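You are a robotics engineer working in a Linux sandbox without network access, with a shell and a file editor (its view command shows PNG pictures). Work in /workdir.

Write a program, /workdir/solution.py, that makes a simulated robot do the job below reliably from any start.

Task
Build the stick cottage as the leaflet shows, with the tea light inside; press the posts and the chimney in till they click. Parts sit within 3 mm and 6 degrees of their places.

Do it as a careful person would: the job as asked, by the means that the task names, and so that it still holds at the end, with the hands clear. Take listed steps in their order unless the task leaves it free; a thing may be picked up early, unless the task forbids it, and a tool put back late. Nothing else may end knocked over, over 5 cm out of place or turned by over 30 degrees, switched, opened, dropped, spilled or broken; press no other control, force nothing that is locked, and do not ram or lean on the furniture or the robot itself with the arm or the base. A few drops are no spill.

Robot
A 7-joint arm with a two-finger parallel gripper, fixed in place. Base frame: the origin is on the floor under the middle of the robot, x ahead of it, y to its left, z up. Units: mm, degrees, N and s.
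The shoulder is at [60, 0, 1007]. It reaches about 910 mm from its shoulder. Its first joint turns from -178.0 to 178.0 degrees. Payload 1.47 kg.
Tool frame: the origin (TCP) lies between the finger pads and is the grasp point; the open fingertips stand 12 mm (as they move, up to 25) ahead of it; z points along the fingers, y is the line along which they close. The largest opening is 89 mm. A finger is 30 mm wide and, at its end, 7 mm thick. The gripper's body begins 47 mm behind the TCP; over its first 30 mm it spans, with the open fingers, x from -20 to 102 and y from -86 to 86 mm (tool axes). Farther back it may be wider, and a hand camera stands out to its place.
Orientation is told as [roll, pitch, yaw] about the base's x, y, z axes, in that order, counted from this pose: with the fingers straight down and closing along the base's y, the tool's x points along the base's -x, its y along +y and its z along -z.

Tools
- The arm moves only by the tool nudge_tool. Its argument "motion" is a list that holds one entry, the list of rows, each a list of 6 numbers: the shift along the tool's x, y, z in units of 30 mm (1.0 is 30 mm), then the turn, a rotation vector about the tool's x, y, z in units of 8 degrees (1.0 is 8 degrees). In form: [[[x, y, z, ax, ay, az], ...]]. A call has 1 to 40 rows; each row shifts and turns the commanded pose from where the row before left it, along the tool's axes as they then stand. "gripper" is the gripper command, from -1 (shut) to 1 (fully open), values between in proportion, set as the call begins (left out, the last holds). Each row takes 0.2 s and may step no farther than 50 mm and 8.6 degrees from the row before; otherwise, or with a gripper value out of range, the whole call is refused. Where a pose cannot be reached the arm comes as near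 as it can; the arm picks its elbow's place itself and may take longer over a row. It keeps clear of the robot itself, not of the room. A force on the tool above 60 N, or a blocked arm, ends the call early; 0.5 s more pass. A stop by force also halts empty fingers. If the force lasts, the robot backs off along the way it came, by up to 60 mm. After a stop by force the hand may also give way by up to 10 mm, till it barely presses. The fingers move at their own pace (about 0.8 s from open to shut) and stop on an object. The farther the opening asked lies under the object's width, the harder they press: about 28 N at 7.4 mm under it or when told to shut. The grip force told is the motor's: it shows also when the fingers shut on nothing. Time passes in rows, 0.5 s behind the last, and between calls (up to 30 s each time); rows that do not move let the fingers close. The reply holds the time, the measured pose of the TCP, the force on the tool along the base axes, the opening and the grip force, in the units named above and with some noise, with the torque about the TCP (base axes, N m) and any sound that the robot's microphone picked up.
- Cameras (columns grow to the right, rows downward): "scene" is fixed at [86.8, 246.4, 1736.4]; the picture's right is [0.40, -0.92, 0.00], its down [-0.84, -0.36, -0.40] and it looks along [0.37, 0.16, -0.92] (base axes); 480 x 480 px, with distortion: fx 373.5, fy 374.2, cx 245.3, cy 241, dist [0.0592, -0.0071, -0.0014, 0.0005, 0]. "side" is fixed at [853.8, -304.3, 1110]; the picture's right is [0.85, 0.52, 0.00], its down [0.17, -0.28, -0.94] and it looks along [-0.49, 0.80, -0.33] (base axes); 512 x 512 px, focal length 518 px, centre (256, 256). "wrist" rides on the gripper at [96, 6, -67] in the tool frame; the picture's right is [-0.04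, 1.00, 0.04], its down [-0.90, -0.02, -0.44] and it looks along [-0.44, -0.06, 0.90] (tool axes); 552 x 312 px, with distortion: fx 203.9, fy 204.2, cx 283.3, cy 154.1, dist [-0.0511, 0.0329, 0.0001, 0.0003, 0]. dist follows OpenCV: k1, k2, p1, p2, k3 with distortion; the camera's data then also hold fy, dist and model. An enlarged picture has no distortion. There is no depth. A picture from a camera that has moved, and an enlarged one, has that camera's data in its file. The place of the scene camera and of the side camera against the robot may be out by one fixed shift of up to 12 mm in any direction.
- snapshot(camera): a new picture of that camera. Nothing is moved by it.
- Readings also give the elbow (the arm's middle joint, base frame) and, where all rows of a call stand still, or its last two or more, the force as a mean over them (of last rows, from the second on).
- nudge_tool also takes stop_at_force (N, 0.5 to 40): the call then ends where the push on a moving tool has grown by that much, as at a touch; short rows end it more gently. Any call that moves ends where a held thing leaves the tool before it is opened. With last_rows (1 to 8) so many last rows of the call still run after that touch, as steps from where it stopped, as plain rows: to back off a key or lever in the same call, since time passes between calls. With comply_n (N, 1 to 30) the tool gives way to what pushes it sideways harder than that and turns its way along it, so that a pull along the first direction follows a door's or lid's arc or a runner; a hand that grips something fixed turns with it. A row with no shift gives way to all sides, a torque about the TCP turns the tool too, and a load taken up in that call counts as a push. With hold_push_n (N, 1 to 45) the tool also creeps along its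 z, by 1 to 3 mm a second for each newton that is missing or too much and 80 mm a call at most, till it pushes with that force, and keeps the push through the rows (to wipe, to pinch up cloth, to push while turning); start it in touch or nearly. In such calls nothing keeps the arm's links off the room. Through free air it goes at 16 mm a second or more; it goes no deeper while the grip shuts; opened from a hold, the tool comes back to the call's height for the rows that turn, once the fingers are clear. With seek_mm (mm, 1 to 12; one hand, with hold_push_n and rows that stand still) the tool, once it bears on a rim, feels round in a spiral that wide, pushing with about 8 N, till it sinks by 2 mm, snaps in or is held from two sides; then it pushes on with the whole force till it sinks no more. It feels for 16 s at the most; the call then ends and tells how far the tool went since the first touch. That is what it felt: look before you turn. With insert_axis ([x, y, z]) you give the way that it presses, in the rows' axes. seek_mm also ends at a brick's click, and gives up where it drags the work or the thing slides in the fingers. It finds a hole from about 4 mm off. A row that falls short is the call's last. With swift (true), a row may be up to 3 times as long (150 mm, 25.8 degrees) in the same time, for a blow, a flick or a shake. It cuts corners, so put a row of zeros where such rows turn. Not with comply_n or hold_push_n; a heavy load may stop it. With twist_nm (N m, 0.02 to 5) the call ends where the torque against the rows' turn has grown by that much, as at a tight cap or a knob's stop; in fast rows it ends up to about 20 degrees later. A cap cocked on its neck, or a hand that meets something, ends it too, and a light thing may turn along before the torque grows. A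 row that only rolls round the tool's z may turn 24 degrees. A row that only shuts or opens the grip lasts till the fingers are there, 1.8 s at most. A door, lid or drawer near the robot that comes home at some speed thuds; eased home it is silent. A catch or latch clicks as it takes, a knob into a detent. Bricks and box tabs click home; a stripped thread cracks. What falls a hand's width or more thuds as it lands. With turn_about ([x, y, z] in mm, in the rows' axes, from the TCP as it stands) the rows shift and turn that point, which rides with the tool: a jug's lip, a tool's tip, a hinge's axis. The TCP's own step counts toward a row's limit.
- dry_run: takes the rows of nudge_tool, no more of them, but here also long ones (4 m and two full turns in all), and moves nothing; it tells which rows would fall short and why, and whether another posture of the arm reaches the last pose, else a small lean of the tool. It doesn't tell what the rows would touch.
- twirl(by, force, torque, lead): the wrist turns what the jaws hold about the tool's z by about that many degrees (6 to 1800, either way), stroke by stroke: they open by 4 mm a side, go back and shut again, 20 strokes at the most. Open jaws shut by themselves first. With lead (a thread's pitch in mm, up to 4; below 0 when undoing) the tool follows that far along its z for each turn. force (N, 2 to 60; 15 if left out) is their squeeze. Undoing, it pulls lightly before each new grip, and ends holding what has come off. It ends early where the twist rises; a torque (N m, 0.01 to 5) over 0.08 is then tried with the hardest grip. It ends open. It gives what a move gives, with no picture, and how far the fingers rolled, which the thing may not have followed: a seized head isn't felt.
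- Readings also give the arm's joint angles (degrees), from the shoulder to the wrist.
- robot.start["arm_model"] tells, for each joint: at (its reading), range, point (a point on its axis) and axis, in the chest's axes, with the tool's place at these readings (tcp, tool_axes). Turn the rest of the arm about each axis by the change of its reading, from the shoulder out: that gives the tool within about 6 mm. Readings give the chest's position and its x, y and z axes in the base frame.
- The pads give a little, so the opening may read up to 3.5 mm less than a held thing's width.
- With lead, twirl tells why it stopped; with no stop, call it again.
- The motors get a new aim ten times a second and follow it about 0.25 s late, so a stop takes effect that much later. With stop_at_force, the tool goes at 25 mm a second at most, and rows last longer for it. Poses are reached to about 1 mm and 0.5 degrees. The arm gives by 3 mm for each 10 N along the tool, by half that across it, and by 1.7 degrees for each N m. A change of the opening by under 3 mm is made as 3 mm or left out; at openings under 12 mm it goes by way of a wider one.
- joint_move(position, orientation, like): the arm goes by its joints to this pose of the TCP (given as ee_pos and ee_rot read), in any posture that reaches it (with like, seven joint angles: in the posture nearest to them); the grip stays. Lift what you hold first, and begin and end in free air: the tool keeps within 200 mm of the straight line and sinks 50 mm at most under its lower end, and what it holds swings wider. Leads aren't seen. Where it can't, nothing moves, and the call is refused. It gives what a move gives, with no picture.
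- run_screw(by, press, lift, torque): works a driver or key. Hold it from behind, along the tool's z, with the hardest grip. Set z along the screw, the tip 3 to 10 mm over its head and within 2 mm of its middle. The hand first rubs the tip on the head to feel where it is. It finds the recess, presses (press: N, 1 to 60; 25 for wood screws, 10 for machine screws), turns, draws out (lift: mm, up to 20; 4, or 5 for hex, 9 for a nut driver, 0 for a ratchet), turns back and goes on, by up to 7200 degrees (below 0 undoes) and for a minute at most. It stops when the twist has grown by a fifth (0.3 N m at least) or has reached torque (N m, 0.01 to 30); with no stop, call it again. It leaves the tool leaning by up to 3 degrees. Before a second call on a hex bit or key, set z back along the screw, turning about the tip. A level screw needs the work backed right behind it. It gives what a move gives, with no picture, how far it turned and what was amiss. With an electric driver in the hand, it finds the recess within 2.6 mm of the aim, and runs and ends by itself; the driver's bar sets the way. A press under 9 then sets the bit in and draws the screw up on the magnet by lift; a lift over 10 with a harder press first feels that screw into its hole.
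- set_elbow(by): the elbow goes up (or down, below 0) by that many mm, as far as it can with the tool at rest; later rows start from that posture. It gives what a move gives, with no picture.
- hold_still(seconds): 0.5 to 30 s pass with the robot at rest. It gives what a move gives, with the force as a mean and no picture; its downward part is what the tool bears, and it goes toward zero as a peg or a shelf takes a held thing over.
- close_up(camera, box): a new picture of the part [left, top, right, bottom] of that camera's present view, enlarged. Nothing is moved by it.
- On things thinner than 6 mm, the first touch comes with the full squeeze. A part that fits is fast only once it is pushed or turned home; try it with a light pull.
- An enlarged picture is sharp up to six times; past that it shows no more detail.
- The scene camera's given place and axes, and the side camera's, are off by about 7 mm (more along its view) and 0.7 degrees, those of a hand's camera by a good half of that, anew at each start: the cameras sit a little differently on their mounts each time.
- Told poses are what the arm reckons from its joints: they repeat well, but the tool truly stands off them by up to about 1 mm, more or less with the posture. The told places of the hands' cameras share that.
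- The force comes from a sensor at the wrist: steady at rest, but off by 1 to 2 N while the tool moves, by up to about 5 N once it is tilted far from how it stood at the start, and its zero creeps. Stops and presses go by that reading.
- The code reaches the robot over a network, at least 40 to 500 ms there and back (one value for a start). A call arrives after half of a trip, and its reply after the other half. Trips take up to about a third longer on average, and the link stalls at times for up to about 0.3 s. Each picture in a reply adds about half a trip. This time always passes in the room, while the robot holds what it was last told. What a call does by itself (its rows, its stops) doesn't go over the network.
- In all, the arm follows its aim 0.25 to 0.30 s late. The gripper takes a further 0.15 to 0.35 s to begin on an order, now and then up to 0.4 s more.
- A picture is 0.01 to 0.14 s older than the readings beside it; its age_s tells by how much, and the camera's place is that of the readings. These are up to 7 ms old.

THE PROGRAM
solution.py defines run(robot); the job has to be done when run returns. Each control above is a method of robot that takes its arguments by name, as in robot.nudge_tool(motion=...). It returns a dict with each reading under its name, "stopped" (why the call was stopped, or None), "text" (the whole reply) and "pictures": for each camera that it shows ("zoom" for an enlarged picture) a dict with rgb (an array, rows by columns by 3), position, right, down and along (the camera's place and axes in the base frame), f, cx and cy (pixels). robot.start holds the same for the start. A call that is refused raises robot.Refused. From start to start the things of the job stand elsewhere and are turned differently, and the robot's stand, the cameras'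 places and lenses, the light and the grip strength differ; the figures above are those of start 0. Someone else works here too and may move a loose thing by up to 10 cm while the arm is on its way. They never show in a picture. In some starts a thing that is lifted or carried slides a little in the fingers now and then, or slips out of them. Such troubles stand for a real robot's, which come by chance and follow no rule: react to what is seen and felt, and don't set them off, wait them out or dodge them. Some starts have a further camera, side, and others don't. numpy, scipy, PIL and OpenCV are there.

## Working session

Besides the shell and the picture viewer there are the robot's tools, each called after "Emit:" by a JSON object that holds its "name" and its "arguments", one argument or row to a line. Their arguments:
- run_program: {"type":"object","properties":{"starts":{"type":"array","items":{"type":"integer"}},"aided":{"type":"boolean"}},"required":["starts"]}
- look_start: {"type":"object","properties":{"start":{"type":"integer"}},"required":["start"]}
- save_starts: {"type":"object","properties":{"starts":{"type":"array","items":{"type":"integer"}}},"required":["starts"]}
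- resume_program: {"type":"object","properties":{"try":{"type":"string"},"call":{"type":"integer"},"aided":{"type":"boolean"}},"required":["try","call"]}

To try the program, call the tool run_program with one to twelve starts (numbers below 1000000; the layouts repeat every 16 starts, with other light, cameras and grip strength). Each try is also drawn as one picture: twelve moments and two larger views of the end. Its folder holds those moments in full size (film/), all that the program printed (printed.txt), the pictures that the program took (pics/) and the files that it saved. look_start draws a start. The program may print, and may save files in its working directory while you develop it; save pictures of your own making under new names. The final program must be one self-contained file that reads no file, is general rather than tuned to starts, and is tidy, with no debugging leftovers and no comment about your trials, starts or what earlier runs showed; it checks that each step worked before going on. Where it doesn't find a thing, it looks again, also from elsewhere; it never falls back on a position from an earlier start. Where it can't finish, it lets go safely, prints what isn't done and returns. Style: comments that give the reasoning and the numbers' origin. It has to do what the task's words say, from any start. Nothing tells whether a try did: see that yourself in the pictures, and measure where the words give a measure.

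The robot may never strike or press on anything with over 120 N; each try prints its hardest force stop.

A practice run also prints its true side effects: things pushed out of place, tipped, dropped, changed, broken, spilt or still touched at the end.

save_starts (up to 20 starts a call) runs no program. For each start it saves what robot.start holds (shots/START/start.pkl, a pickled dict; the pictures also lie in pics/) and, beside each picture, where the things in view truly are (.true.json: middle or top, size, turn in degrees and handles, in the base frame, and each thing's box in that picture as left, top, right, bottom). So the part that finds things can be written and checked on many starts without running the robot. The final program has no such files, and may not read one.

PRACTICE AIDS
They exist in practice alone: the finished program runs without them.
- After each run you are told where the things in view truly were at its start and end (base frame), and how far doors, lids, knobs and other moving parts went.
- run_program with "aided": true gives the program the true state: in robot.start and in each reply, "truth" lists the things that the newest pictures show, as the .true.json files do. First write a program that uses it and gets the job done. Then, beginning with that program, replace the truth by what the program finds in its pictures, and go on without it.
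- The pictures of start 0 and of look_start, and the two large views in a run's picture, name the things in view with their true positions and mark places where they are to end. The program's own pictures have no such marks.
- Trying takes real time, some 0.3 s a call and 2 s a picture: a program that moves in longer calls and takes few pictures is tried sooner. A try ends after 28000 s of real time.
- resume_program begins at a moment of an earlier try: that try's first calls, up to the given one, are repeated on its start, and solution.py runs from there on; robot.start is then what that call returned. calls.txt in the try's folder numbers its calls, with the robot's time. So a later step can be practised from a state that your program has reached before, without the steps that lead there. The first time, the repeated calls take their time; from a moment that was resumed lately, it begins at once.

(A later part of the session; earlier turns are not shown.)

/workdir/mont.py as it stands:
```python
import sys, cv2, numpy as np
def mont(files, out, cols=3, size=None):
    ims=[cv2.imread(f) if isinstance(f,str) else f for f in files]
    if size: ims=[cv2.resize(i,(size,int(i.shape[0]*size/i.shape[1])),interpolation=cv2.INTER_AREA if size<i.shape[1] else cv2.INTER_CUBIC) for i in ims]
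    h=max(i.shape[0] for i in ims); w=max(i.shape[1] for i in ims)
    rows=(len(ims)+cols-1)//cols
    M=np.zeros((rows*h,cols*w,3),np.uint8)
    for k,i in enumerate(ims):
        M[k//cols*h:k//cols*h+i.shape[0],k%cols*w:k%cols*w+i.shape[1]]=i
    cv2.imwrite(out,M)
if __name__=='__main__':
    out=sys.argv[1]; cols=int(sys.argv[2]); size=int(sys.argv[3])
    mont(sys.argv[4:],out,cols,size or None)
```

View /workdir/v/a.png

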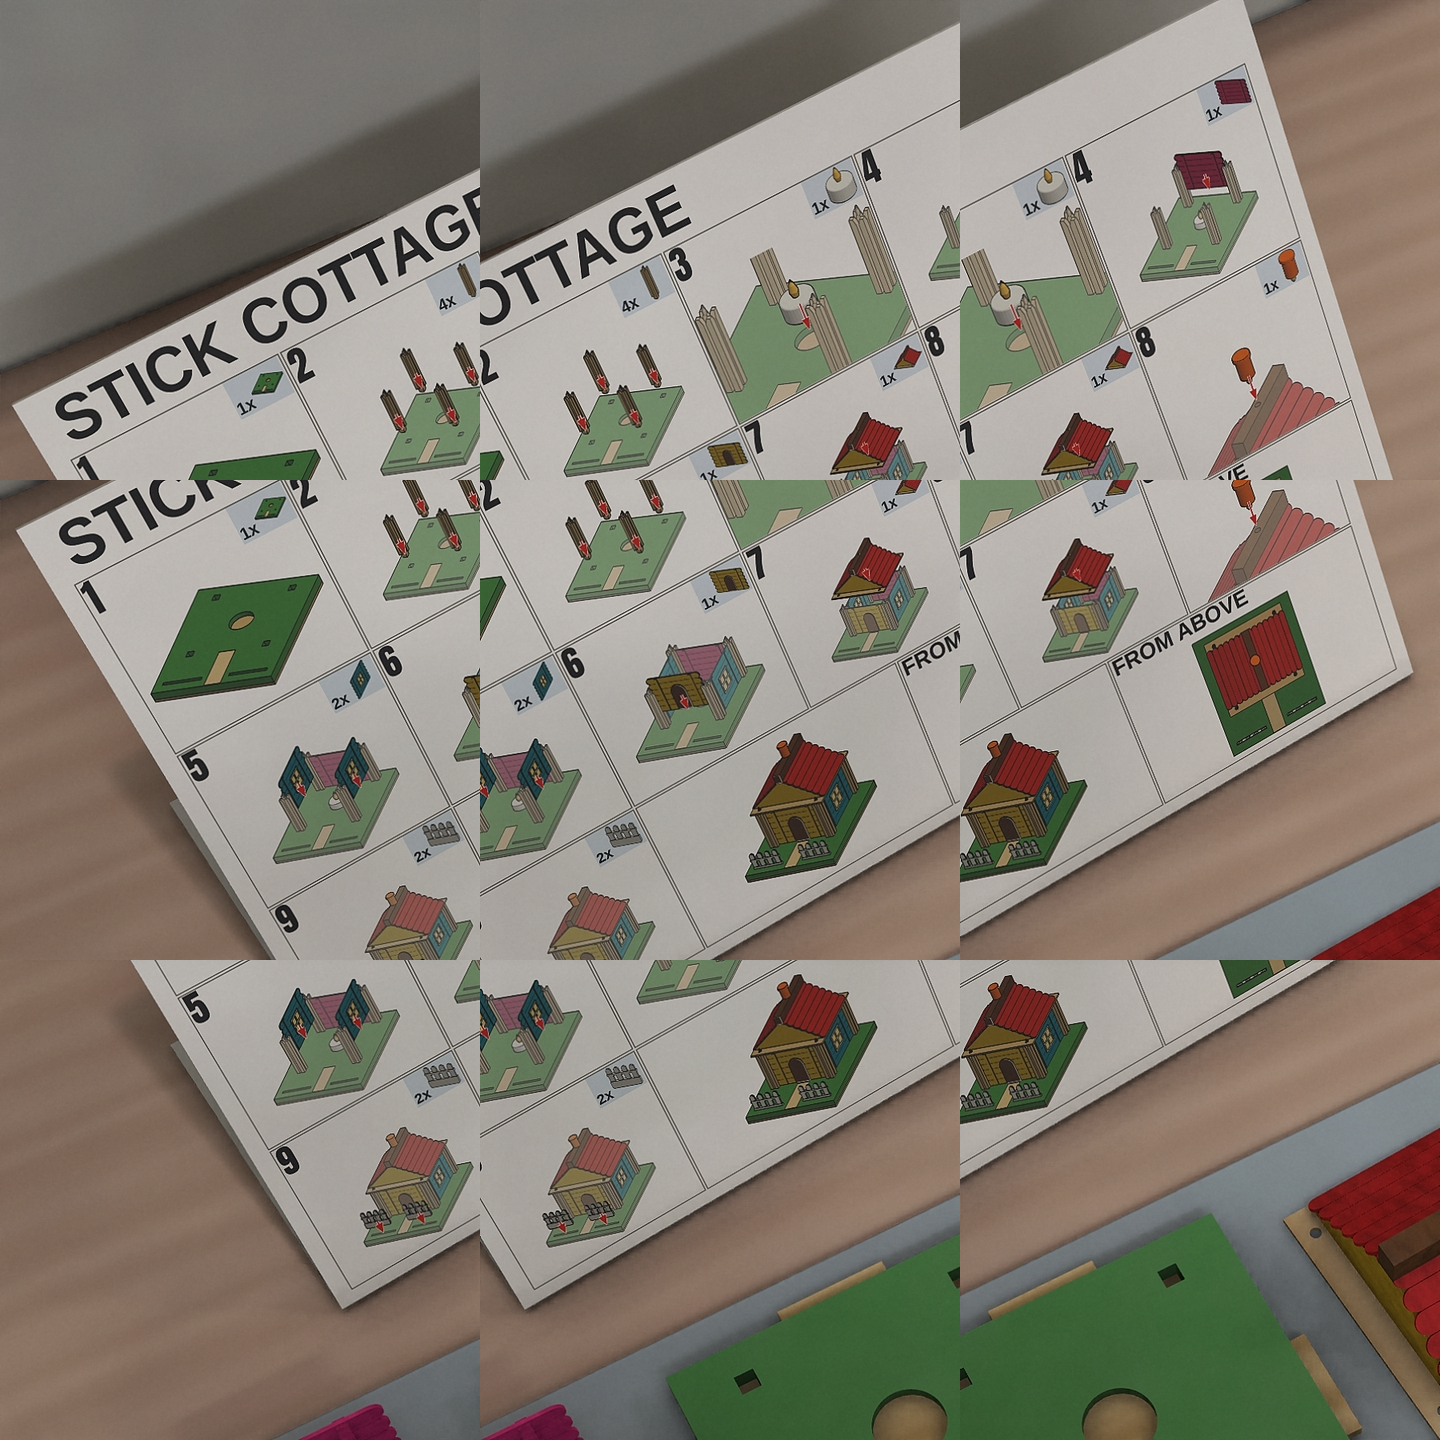

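View /workdir/v/b.png

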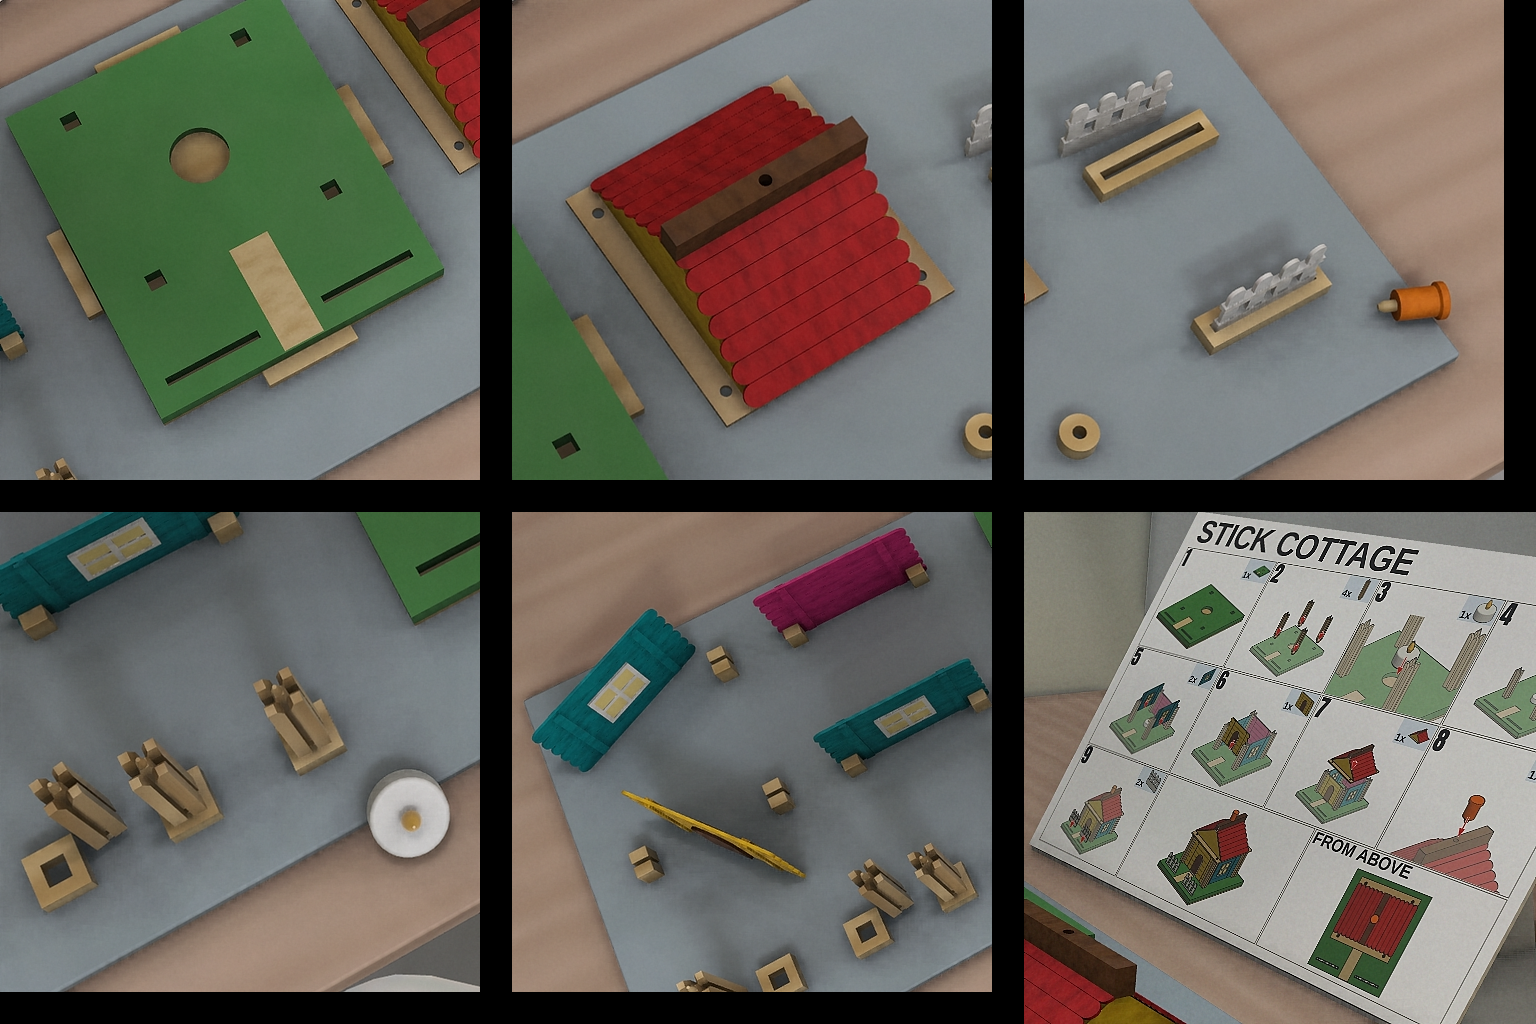

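View /workdir/v/c.png

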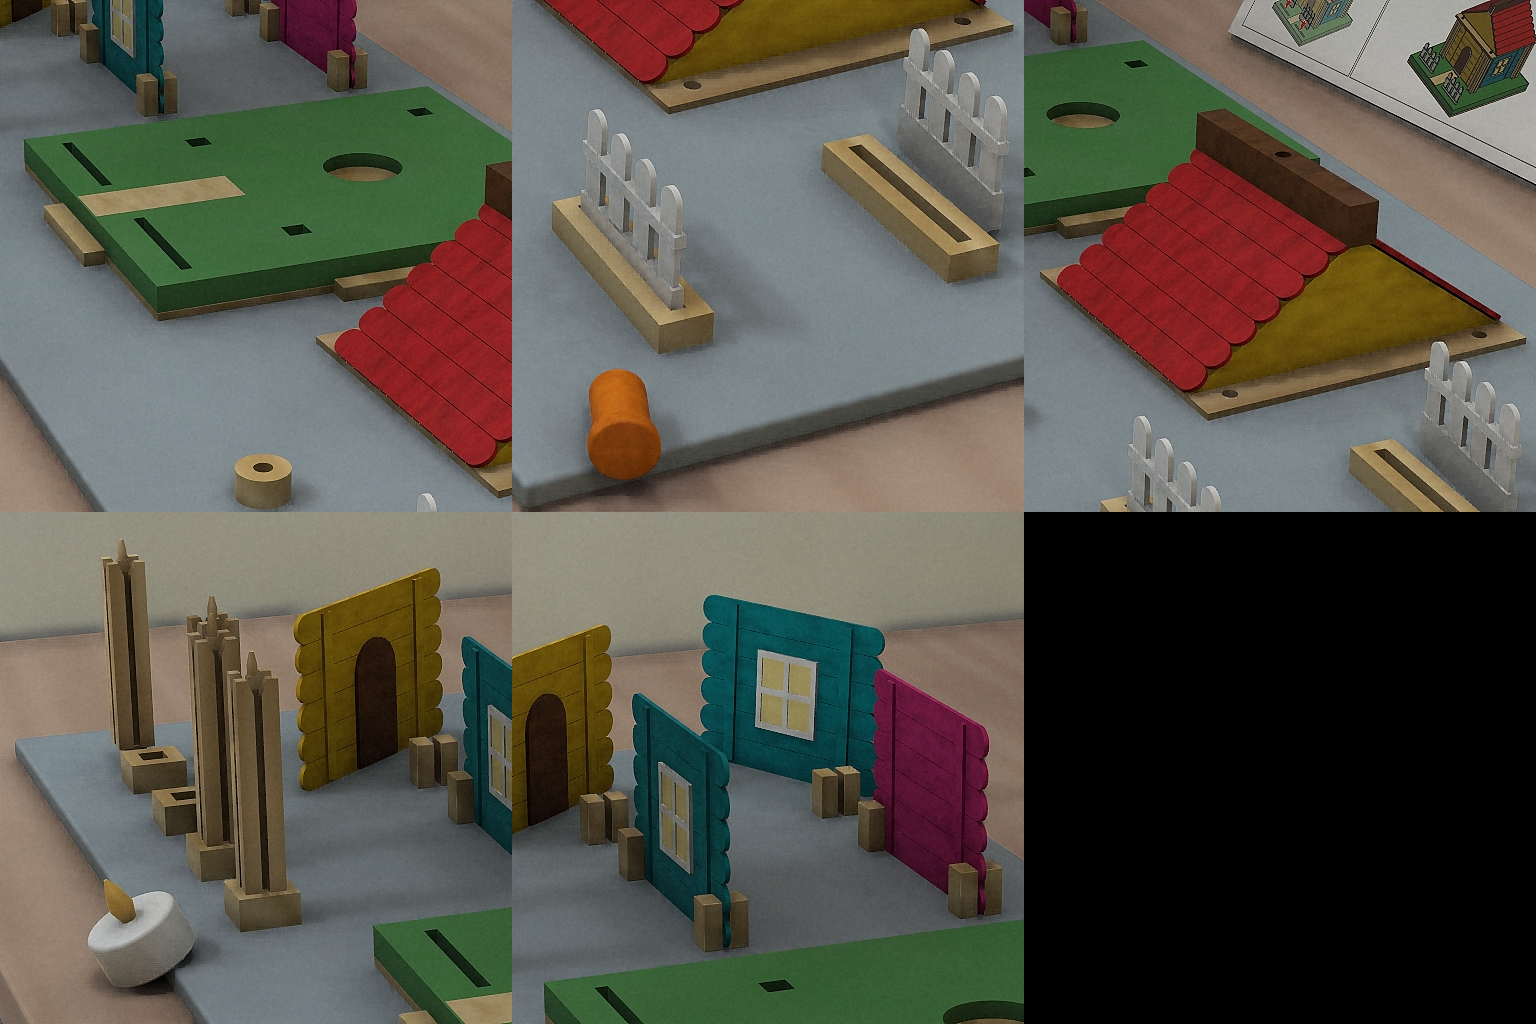

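```bash
cd /workdir; cat > tr.py <<'E'
import json,glob,sys
def truth(s):
    out={}
    for f in glob.glob(f'shots/{s}/pics/*.true.json'):
        for t in json.load(open(f))['things']:
            out[(t['name'],tuple(t.get('centre',t.get('top',[]))))]=t
    return sorted(out.values(),key=lambda t:t['name'])
if __name__=='__main__':
    from collections import defaultdict
    D=defaultdict(list)
    for s in range(16):
        for t in truth(s): D[t['name']].append((s,t))
    for n in D:
        print(n)
        for s,t in D[n]:
            if n in('chimney','battery tea light','stick roof','door panel') or t['tilt']>0 : print('  ',s,[int(x) for x in t['centre']],[int(x) for x in t['size']],int(t['yaw']),t['tilt'],[int(x) for x in t['foot_top_z']], [k for k in t if k not in('name','centre','size','yaw','tilt','foot_top_z','box')] or '')
        print('   sizes',set(tuple(t['size']) for s,t in D[n]), len(D[n]))
E
python3 tr.py
```

```text
battery tea light
   0 [206, 426, 752] [34, 34, 35] -59 26 [727, 778] 
   1 [328, 262, 758] [34, 34, 35] 105 0 [740, 775] 
   2 [313, 158, 752] [34, 34, 35] -173 0 [734, 769] 
   3 [335, -408, 752] [34, 34, 35] 8 0 [734, 770] 
   4 [514, 335, 750] [34, 34, 35] -27 0 [732, 767] 
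   5 [586, 159, 753] [35, 35, 36] 66 0 [735, 771] 
   6 [528, 149, 743] [34, 34, 35] -121 19 [720, 766] 
   7 [367, 101, 755] [35, 35, 36] 40 25 [732, 779] 
   8 [615, -55, 761] [34, 34, 35] -34 0 [744, 779] 
   9 [561, 119, 750] [34, 34, 35] -50 0 [733, 768] 
   10 [708, -22, 764] [36, 36, 37] 162 0 [745, 782] 
   11 [453, 211, 753] [34, 34, 35] 159 21 [728, 777] 
   12 [416, 156, 761] [34, 34, 35] -58 0 [743, 778] 
   13 [465, -75, 755] [36, 36, 37] -97 0 [736, 773] 
   14 [469, 172, 764] [35, 35, 36] -138 0 [746, 782] 
   15 [574, 114, 760] [34, 34, 35] -84 0 [743, 778] 
   sizes {(35.0, 35.0, 36.0), (36.0, 36.0, 37.0), (34.0, 34.0, 35.0)} 16
chimney
   0 [659, 131, 746] [19, 19, 32] -150 90 [735, 756] 
   1 [575, 1, 748] [19, 19, 32] -167 85 [736, 760] 
   2 [410, 97, 750] [19, 19, 32] -114 180 [734, 766] 
   3 [331, -486, 742] [19, 19, 32] 179 85 [730, 754] 
   4 [685, 191, 740] [18, 18, 32] -101 85 [728, 752] 
   5 [846, -27, 735] [19, 19, 33] -80 85 [720, 749] 
   6 [705, 156, 737] [19, 19, 32] 61 90 [726, 748] 
   7 [402, 32, 741] [19, 19, 33] -148 85 [729, 753] 
   8 [678, 98, 752] [19, 19, 32] -140 85 [740, 764] 
   9 [325, 345, 735] [18, 18, 32] -152 60 [718, 752] 
   10 [356, 91, 745] [19, 19, 34] -156 85 [730, 760] 
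   11 [536, 187, 747] [18, 18, 32] 31 85 [735, 759] 
   12 [224, 286, 751] [18, 18, 32] 177 85 [739, 763] 
   13 [485, -122, 745] [19, 19, 34] -127 85 [732, 757] 
   14 [518, 17, 754] [19, 19, 33] -84 85 [742, 767] 
   15 [811, -97, 743] [18, 18, 32] 148 85 [730, 755] 
   sizes {(19.0, 19.0, 32.0), (19.0, 19.0, 33.0), (19.0, 19.0, 34.0), (18.0, 18.0, 32.0)} 16
door panel
   0 [140, 664, 776] [108, 6, 75] -88 0 [738, 814] 
   1 [212, 558, 778] [107, 6, 75] 24 0 [740, 815] 
   2 [-6, 608, 780] [107, 6, 75] -36 0 [743, 818] 
   3 [591, 184, 772] [108, 6, 75] 69 0 [734, 810] 
   4 [191, 683, 769] [106, 6, 74] 58 0 [732, 807] 
   5 [370, 600, 773] [109, 6, 76] -57 0 [735, 811] 
   6 [168, 676, 767] [108, 6, 76] -40 0 [729, 805] 
   7 [290, 463, 779] [108, 6, 76] 170 1 [741, 817] 
   8 [248, 584, 781] [107, 6, 75] -11 0 [744, 819] 
   9 [218, 680, 770] [106, 6, 74] -117 0 [733, 807] 
   10 [187, 553, 784] [112, 6, 78] -177 2 [745, 824] 
   11 [280, 657, 776] [107, 6, 75] -24 0 [739, 814] 
   12 [11, 635, 780] [107, 6, 75] -122 0 [743, 818] 
   13 [277, 488, 776] [112, 6, 78] 8 0 [736, 815] 
   14 [51, 574, 784] [109, 6, 76] 180 2 [746, 823] 
   15 [370, 570, 780] [106, 6, 74] 47 0 [743, 817] 
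   sizes {(108.0, 6.0, 75.0), (109.0, 6.0, 76.0), (112.0, 6.0, 78.0), (106.0, 6.0, 74.0), (107.0, 6.0, 75.0), (108.0, 6.0, 76.0)} 16
grooved post
   sizes {(16.0, 16.0, 103.0), (15.0, 15.0, 99.0), (15.0, 15.0, 98.0), (15.0, 15.0, 100.0), (15.0, 15.0, 97.0)} 64
picket fence
   sizes {(57.0, 4.0, 45.0), (56.0, 4.0, 44.0), (57.0, 4.0, 44.0), (59.0, 4.0, 46.0), (58.0, 4.0, 45.0)} 32
plain wall panel
   sizes {(107.0, 5.0, 75.0), (108.0, 5.0, 75.0), (109.0, 5.0, 76.0), (112.0, 5.0, 78.0), (106.0, 5.0, 74.0), (108.0, 5.0, 76.0)} 16
stick roof
   0 [586, 391, 772] [147, 133, 68] 56 0 [738, 806] 
   1 [724, 199, 774] [146, 133, 67] -141 0 [740, 807] 
   2 [600, 316, 776] [146, 132, 67] 169 0 [743, 810] 
   3 [591, -469, 768] [147, 133, 68] -98 0 [734, 802] 
   4 [607, 396, 765] [145, 131, 67] -131 0 [732, 799] 
   5 [704, 158, 769] [149, 135, 68] -179 0 [735, 803] 
   6 [623, 349, 763] [147, 134, 68] 64 0 [729, 797] 
   7 [657, 75, 775] [148, 134, 68] 18 0 [741, 809] 
   8 [618, 184, 778] [146, 133, 67] -48 0 [744, 811] 
   9 [619, 282, 766] [145, 131, 67] 70 0 [733, 800] 
   10 [613, 166, 780] [153, 139, 70] -83 0 [745, 816] 
   11 [685, 301, 773] [146, 132, 67] 115 0 [739, 806] 
   12 [501, 322, 777] [146, 132, 67] 132 0 [743, 810] 
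   13 [631, 47, 772] [153, 139, 70] -52 0 [736, 807] 
   14 [526, 279, 780] [149, 135, 68] -113 0 [746, 815] 
   15 [724, 125, 776] [144, 131, 66] 31 0 [743, 809] 
   sizes {(149.0, 135.0, 68.0), (147.0, 133.0, 68.0), (147.0, 134.0, 68.0), (153.0, 139.0, 70.0), (146.0, 132.0, 67.0), (148.0, 134.0, 68.0), (146.0, 133.0, 67.0), (145.0, 131.0, 67.0), (144.0, 131.0, 66.0)} 16
window panel
   0 [196, 775, 776] [108, 5, 75] 169 3 [738, 814] 
   15 [482, 437, 780] [106, 5, 74] 106 3 [743, 817] 
   sizes {(107.0, 5.0, 75.0), (108.0, 5.0, 75.0), (109.0, 5.0, 76.0), (112.0, 5.0, 78.0), (106.0, 5.0, 74.0), (108.0, 5.0, 76.0)} 32
cottage kit board
   sizes {(826.0, 301.0, 27.0), (823.0, 299.0, 27.0), (830.0, 302.0, 27.0), (840.0, 305.0, 28.0), (844.0, 307.0, 28.0), (871.0, 317.0, 29.0), (834.0, 303.0, 27.0), (849.0, 309.0, 28.0), (835.0, 304.0, 28.0), (831.0, 302.0, 27.0), (826.0, 300.0, 27.0)} 12
garden baseboard
   sizes {(183.0, 212.0, 15.0), (179.0, 208.0, 15.0), (180.0, 209.0, 15.0), (178.0, 206.0, 15.0), (188.0, 218.0, 16.0), (180.0, 208.0, 15.0), (181.0, 210.0, 15.0), (178.0, 207.0, 15.0), (182.0, 211.0, 15.0)} 12
leaflet
   sizes {(393.0, 180.0, 248.0), (432.0, 198.0, 273.0)} 2
```

View /workdir/runs/002_start0/film.png

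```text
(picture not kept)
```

Emit:
{"name": "save_starts", "arguments": {
  "starts": [16,17,18,19,20,21,22,23,24,25,26,27,28,29,30,31,32,34,1002,50009]
}}

```text
shots/16: start.pkl, pics/000_scene.true.json, pics/000_wrist.true.json, pics/000_side.true.json
shots/17: start.pkl, pics/000_scene.true.json, pics/000_wrist.true.json, pics/000_side.true.json
shots/18: start.pkl, pics/000_scene.true.json, pics/000_wrist.true.json, pics/000_side.true.json
shots/19: start.pkl, pics/000_scene.true.json, pics/000_wrist.true.json, pics/000_side.true.json
shots/20: start.pkl, pics/000_scene.true.json, pics/000_wrist.true.json, pics/000_side.true.json
shots/21: start.pkl, pics/000_scene.true.json, pics/000_wrist.true.json, pics/000_side.true.json
shots/22: start.pkl, pics/000_scene.true.json, pics/000_wrist.true.json, pics/000_side.true.json
shots/23: start.pkl, pics/000_scene.true.json, pics/000_wrist.true.json, pics/000_side.true.json
shots/24: start.pkl, pics/000_scene.true.json, pics/000_wrist.true.json, pics/000_side.true.json
start 25: the simulator could not run this start; take another
shots/26: start.pkl, pics/000_scene.true.json, pics/000_wrist.true.json, pics/000_side.true.json
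shots/27: start.pkl, pics/000_scene.true.json, pics/000_wrist.true.json, pics/000_side.true.json
shots/28: start.pkl, pics/000_scene.true.json, pics/000_wrist.true.json, pics/000_side.true.json
shots/29: start.pkl, pics/000_scene.true.json, pics/000_wrist.true.json, pics/000_side.true.json
shots/30: start.pkl, pics/000_scene.true.json, pics/000_wrist.true.json, pics/000_side.true.json
shots/31: start.pkl, pics/000_scene.true.json, pics/000_wrist.true.json, pics/000_side.true.json
shots/32: start.pkl, pics/000_scene.true.json, pics/000_wrist.true.json, pics/000_side.true.json
shots/34: start.pkl, pics/000_scene.true.json, pics/000_wrist.true.json, pics/000_side.true.json
shots/1002: start.pkl, pics/000_scene.true.json, pics/000_wrist.true.json, pics/000_side.true.json
shots/50009: start.pkl, pics/000_scene.true.json, pics/000_wrist.true.json, pics/000_side.true.json
```

```bash
cd /workdir; python3 -c "
from tr import truth
import pickle
for s in (0,16,32,2,18,34,9,25,50009):
    d=pickle.load(open(f'shots/{s}/start.pkl','rb'))
    print(s,list(d['pictures']),d['ee_pos'])
    print('   ',[(t['name'][:6],[int(x) for x in t['centre']],int(t['size'][0]),int(t['yaw']),t['tilt']) for t in truth(s) if t['name'] in('chimney','battery tea light','stick roof','door panel','garden baseboard')])
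print([s for s in list(range(33))+[34,1002,50009] if 'side' not in pickle.load(open(f'shots/{s}/start.pkl','rb'))['pictures']])
"

```

```text
0 ['scene', 'wrist', 'side'] [34.9, 376.8, 977.3]
    [('batter', [206, 426, 752], 34, -59, 26), ('chimne', [659, 131, 746], 19, -150, 90), ('door p', [140, 664, 776], 108, -88, 0), ('stick ', [586, 391, 772], 147, 56, 0)]
16 ['scene', 'wrist', 'side'] [446.9, 282.4, 1026.2]
    [('batter', [205, 425, 752], 34, -59, 23), ('chimne', [659, 132, 746], 19, -150, 90), ('door p', [140, 664, 776], 108, -88, 0), ('garden', [419, 492, 746], 181, -37, 0), ('stick ', [586, 391, 772], 147, 56, 0)]
32 ['scene', 'wrist', 'side'] [15.4, 395.2, 1033.9]
    [('batter', [206, 425, 752], 34, -58, 25), ('chimne', [659, 132, 746], 19, -150, 90), ('door p', [140, 664, 776], 108, -88, 0), ('stick ', [586, 391, 772], 147, 56, 0)]
2 ['scene', 'wrist', 'side'] [425.0, 322.7, 1060.5]
    [('batter', [313, 158, 752], 34, -173, 0), ('chimne', [410, 97, 750], 19, -114, 180), ('door p', [-6, 608, 780], 107, -36, 0), ('garden', [272, 428, 750], 179, -36, 0), ('stick ', [600, 316, 776], 146, 169, 0)]
18 ['scene', 'wrist', 'side'] [419.3, 235.1, 1088.8]
    [('batter', [313, 158, 752], 34, -173, 0), ('chimne', [404, 92, 750], 19, -123, 180), ('door p', [-5, 608, 780], 107, -36, 0), ('garden', [272, 428, 750], 179, -36, 0), ('stick ', [600, 316, 776], 146, 169, 0)]
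34 ['scene', 'wrist', 'side'] [375.1, 112.3, 1073.3]
    [('batter', [313, 158, 752], 34, -173, 0), ('chimne', [410, 96, 750], 19, -115, 180), ('door p', [-5, 608, 780], 107, -36, 0), ('stick ', [600, 316, 776], 146, 169, 0)]
9 ['scene', 'wrist', 'side'] [467.5, 258.1, 984.5]
    [('batter', [561, 119, 750], 34, -50, 0), ('chimne', [325, 345, 735], 18, -152, 60), ('door p', [218, 680, 770], 106, -117, 0), ('garden', [473, 452, 741], 178, -46, 0), ('stick ', [619, 282, 766], 145, 70, 0)]Traceback (most recent call last):
  File "<string>", line 5, in <module>
    d=pickle.load(open(f'shots/{s}/start.pkl','rb'))
                  ~~~~^^^^^^^^^^^^^^^^^^^^^^^^^^^^^
FileNotFoundError: [Errno 2] No such file or directory: 'shots/25/start.pkl'
```

```bash
cd /workdir; cat > plan.py <<'E'
from tr import truth
import os, numpy as np, cv2
from mont import mont
ims=[]
def allt(L):
    ss=[int(s) for s in os.listdir('shots') if int(s)%16==L and os.path.exists(f'shots/{s}/start.pkl')]
    T=truth(L); names={t['name'] for t in T}
    for s in ss:
        for t in truth(s):
            if t['name'] not in names: T.append(t); names.add(t['name'])
    return T
if __name__=='__main__':
  for L in range(16):
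    T=allt(L); N={t['name']:t for t in T}
    b=N.get('cottage kit board'); g=N.get('garden baseboard')
    if b is None:
        p=N['plain wall panel']; yaw=p['yaw']; a=np.radians(yaw); R=np.array([[np.cos(a),-np.sin(a)],[np.sin(a),np.cos(a)]])
        b=dict(centre=list(np.array(p['centre'][:2])-R@np.array([-190,95]))+[0],yaw=yaw,size=[830,302,27])
    a=np.radians(b['yaw']); R=np.array([[np.cos(a),-np.sin(a)],[np.sin(a),np.cos(a)]])
    loc=lambda p:(np.array(p[:2])-b['centre'][:2])@R
    print(L,'board',b['centre'],b['yaw'],b['size'],b.get('foot_top_z'),'shoulder',loc([60,0]).round(),'garden',g and (loc(g['centre']).round(),g['yaw']-b['yaw'],g['foot_top_z']),'leaf',N.get('leaflet') and (loc(N['leaflet']['centre']).round(),N['leaflet']['yaw']-b['yaw'],N['leaflet']['size']), 'maxreach',max(np.hypot(t['centre'][0]-60,t['centre'][1]) for t in T if t['name']!='leaflet').round(),min(np.hypot(t['centre'][0]-60,t['centre'][1]) for t in T).round())
    im=np.full((400,960,3),255,np.uint8)
    for t in T+[dict(b,name='b')]:
        c=loc(t['centre']); sz=t['size'][:2]
        if t['name']=='chimney' and t['tilt']<170: sz=[32,19]
        box=cv2.boxPoints(((c[0]+480,200-c[1]),sz,-(t['yaw']-b['yaw'])))
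        col={'door panel':(0,180,220),'window panel':(160,130,0),'plain wall panel':(150,0,200),'stick roof':(0,0,255),'chimney':(0,120,255),'garden baseboard':(0,160,0)}.get(t['name'],(0,0,0))
        cv2.polylines(im,[box.astype(np.int32)],True,col,1,cv2.LINE_AA)
        if 'panel' in t['name']:
            a=np.radians(t['yaw']-b['yaw']); cv2.line(im,(int(c[0]+480),int(200-c[1])),(int(c[0]+480+15*np.sin(a)),int(200-c[1]+15*np.cos(a))),col)
    cv2.putText(im,str(L),(5,30),0,1,(0,0,0),2)
    ims.append(im)
  mont(ims[:8],'v/a.png',2); mont(ims[8:],'v/b.png',2)
E
python3 plan.py
```

```text
0 board [408.0, 477.0, 743.0] -37.0 [838.0, 305.0, 28.0] [730.0, 757.0] shoulder [   9. -590.] garden (array([-0., 19.]), 0.0, [738.0, 753.0]) leaf None maxreach 787.0 450.0
1 board [433.0, 341.0, 745.0] -47.0 [835.0, 304.0, 28.0] [732.0, 759.0] shoulder [  -5. -505.] garden (array([ 0., 19.]), 0.0, [740.0, 755.0]) leaf None maxreach 693.0 375.0
2 board [261.0, 413.0, 748.0] -36.0 [831.0, 302.0, 27.0] [734.0, 762.0] shoulder [  80. -452.] garden (array([ 0., 19.]), 0.0, [743.0, 758.0]) leaf (array([ 44., 330.]), 1.0, [432.0, 198.0, 273.0]) maxreach 692.0 298.0
3 board [482.0, 271.0, 740.0] -58.0 [838.0, 305.0, 28.0] [726.0, 753.0] shoulder [   6. -501.] garden (array([-0., 19.]), 0.0, [734.0, 750.0]) leaf (array([-39., 324.]), 12.0, [393.0, 180.0, 248.0]) maxreach 708.0 398.0
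4 board [422.0, 490.0, 737.0] -40.0 [826.0, 301.0, 27.0] [724.0, 751.0] shoulder [  38. -608.] garden (array([ 0., 18.]), 0.0, [732.0, 747.0]) leaf None maxreach 800.0 534.0
5 board [553.0, 316.0, 740.0] -57.0 [848.0, 308.0, 28.0] [726.0, 754.0] shoulder [  -3. -586.] garden (array([-1., 19.]), 0.0, [735.0, 750.0]) leaf None maxreach 786.0 499.0
6 board [423.0, 460.0, 735.0] -40.0 [840.0, 305.0, 28.0] [721.0, 748.0] shoulder [  18. -586.] garden (array([ 0., 18.]), 0.0, [729.0, 745.0]) leaf None maxreach 776.0 482.0
7 board [495.0, 204.0, 746.0] -53.0 [844.0, 307.0, 28.0] [732.0, 760.0] shoulder [ -99. -470.] garden (array([ 0., 20.]), 0.0, [741.0, 756.0]) leaf None maxreach 641.0 323.0
8 board [457.0, 329.0, 749.0] -55.0 [834.0, 303.0, 27.0] [735.0, 763.0] shoulder [  42. -514.] garden (array([ 0., 19.]), 0.0, [744.0, 759.0]) leaf (array([ 39., 295.]), 0.0, [393.0, 180.0, 248.0]) maxreach 723.0 449.0
9 board [459.0, 439.0, 738.0] -46.0 [826.0, 300.0, 27.0] [725.0, 752.0] shoulder [  39. -592.] garden (array([ 0., 19.]), 0.0, [733.0, 748.0]) leaf None maxreach 788.0 435.0
10 board [429.0, 287.0, 751.0] -46.0 [871.0, 317.0, 29.0] [736.0, 765.0] shoulder [ -50. -465.] garden (array([ 0., 21.]), 0.0, [745.0, 761.0]) leaf None maxreach 648.0 310.0
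11 board [488.0, 419.0, 744.0] -48.0 [830.0, 302.0, 27.0] [731.0, 758.0] shoulder [  25. -598.] garden (array([ 0., 18.]), 0.0, [739.0, 754.0]) leaf None maxreach 787.0 446.0
12 board [279.0, 412.0, 748.0] -41.0 [830.0, 302.0, 27.0] [735.0, 762.0] shoulder [ 105. -455.] garden (array([-0., 18.]), 0.0, [743.0, 758.0]) leaf None maxreach 707.0 330.0
13 board [468.0, 182.0, 742.0] -57.0 [871.0, 317.0, 29.0] [728.0, 756.0] shoulder [ -70. -441.] garden (array([-1., 19.]), 0.0, [736.0, 752.0]) leaf (array([-21., 320.]), 8.0, [438.0, 201.0, 277.0]) maxreach 614.0 323.0
14 board [319.0, 366.0, 751.0] -42.0 [849.0, 309.0, 28.0] [737.0, 765.0] shoulder [  52. -445.] garden (array([ 0., 19.]), 0.0, [746.0, 762.0]) leaf None maxreach 676.0 393.0
15 board [587.0, 302.0, 748.0] -52.0 [823.0, 299.0, 27.0] [734.0, 762.0] shoulder [ -86. -601.] garden (array([ 1., 19.]), 0.0, [743.0, 758.0]) leaf None maxreach 757.0 483.0
```

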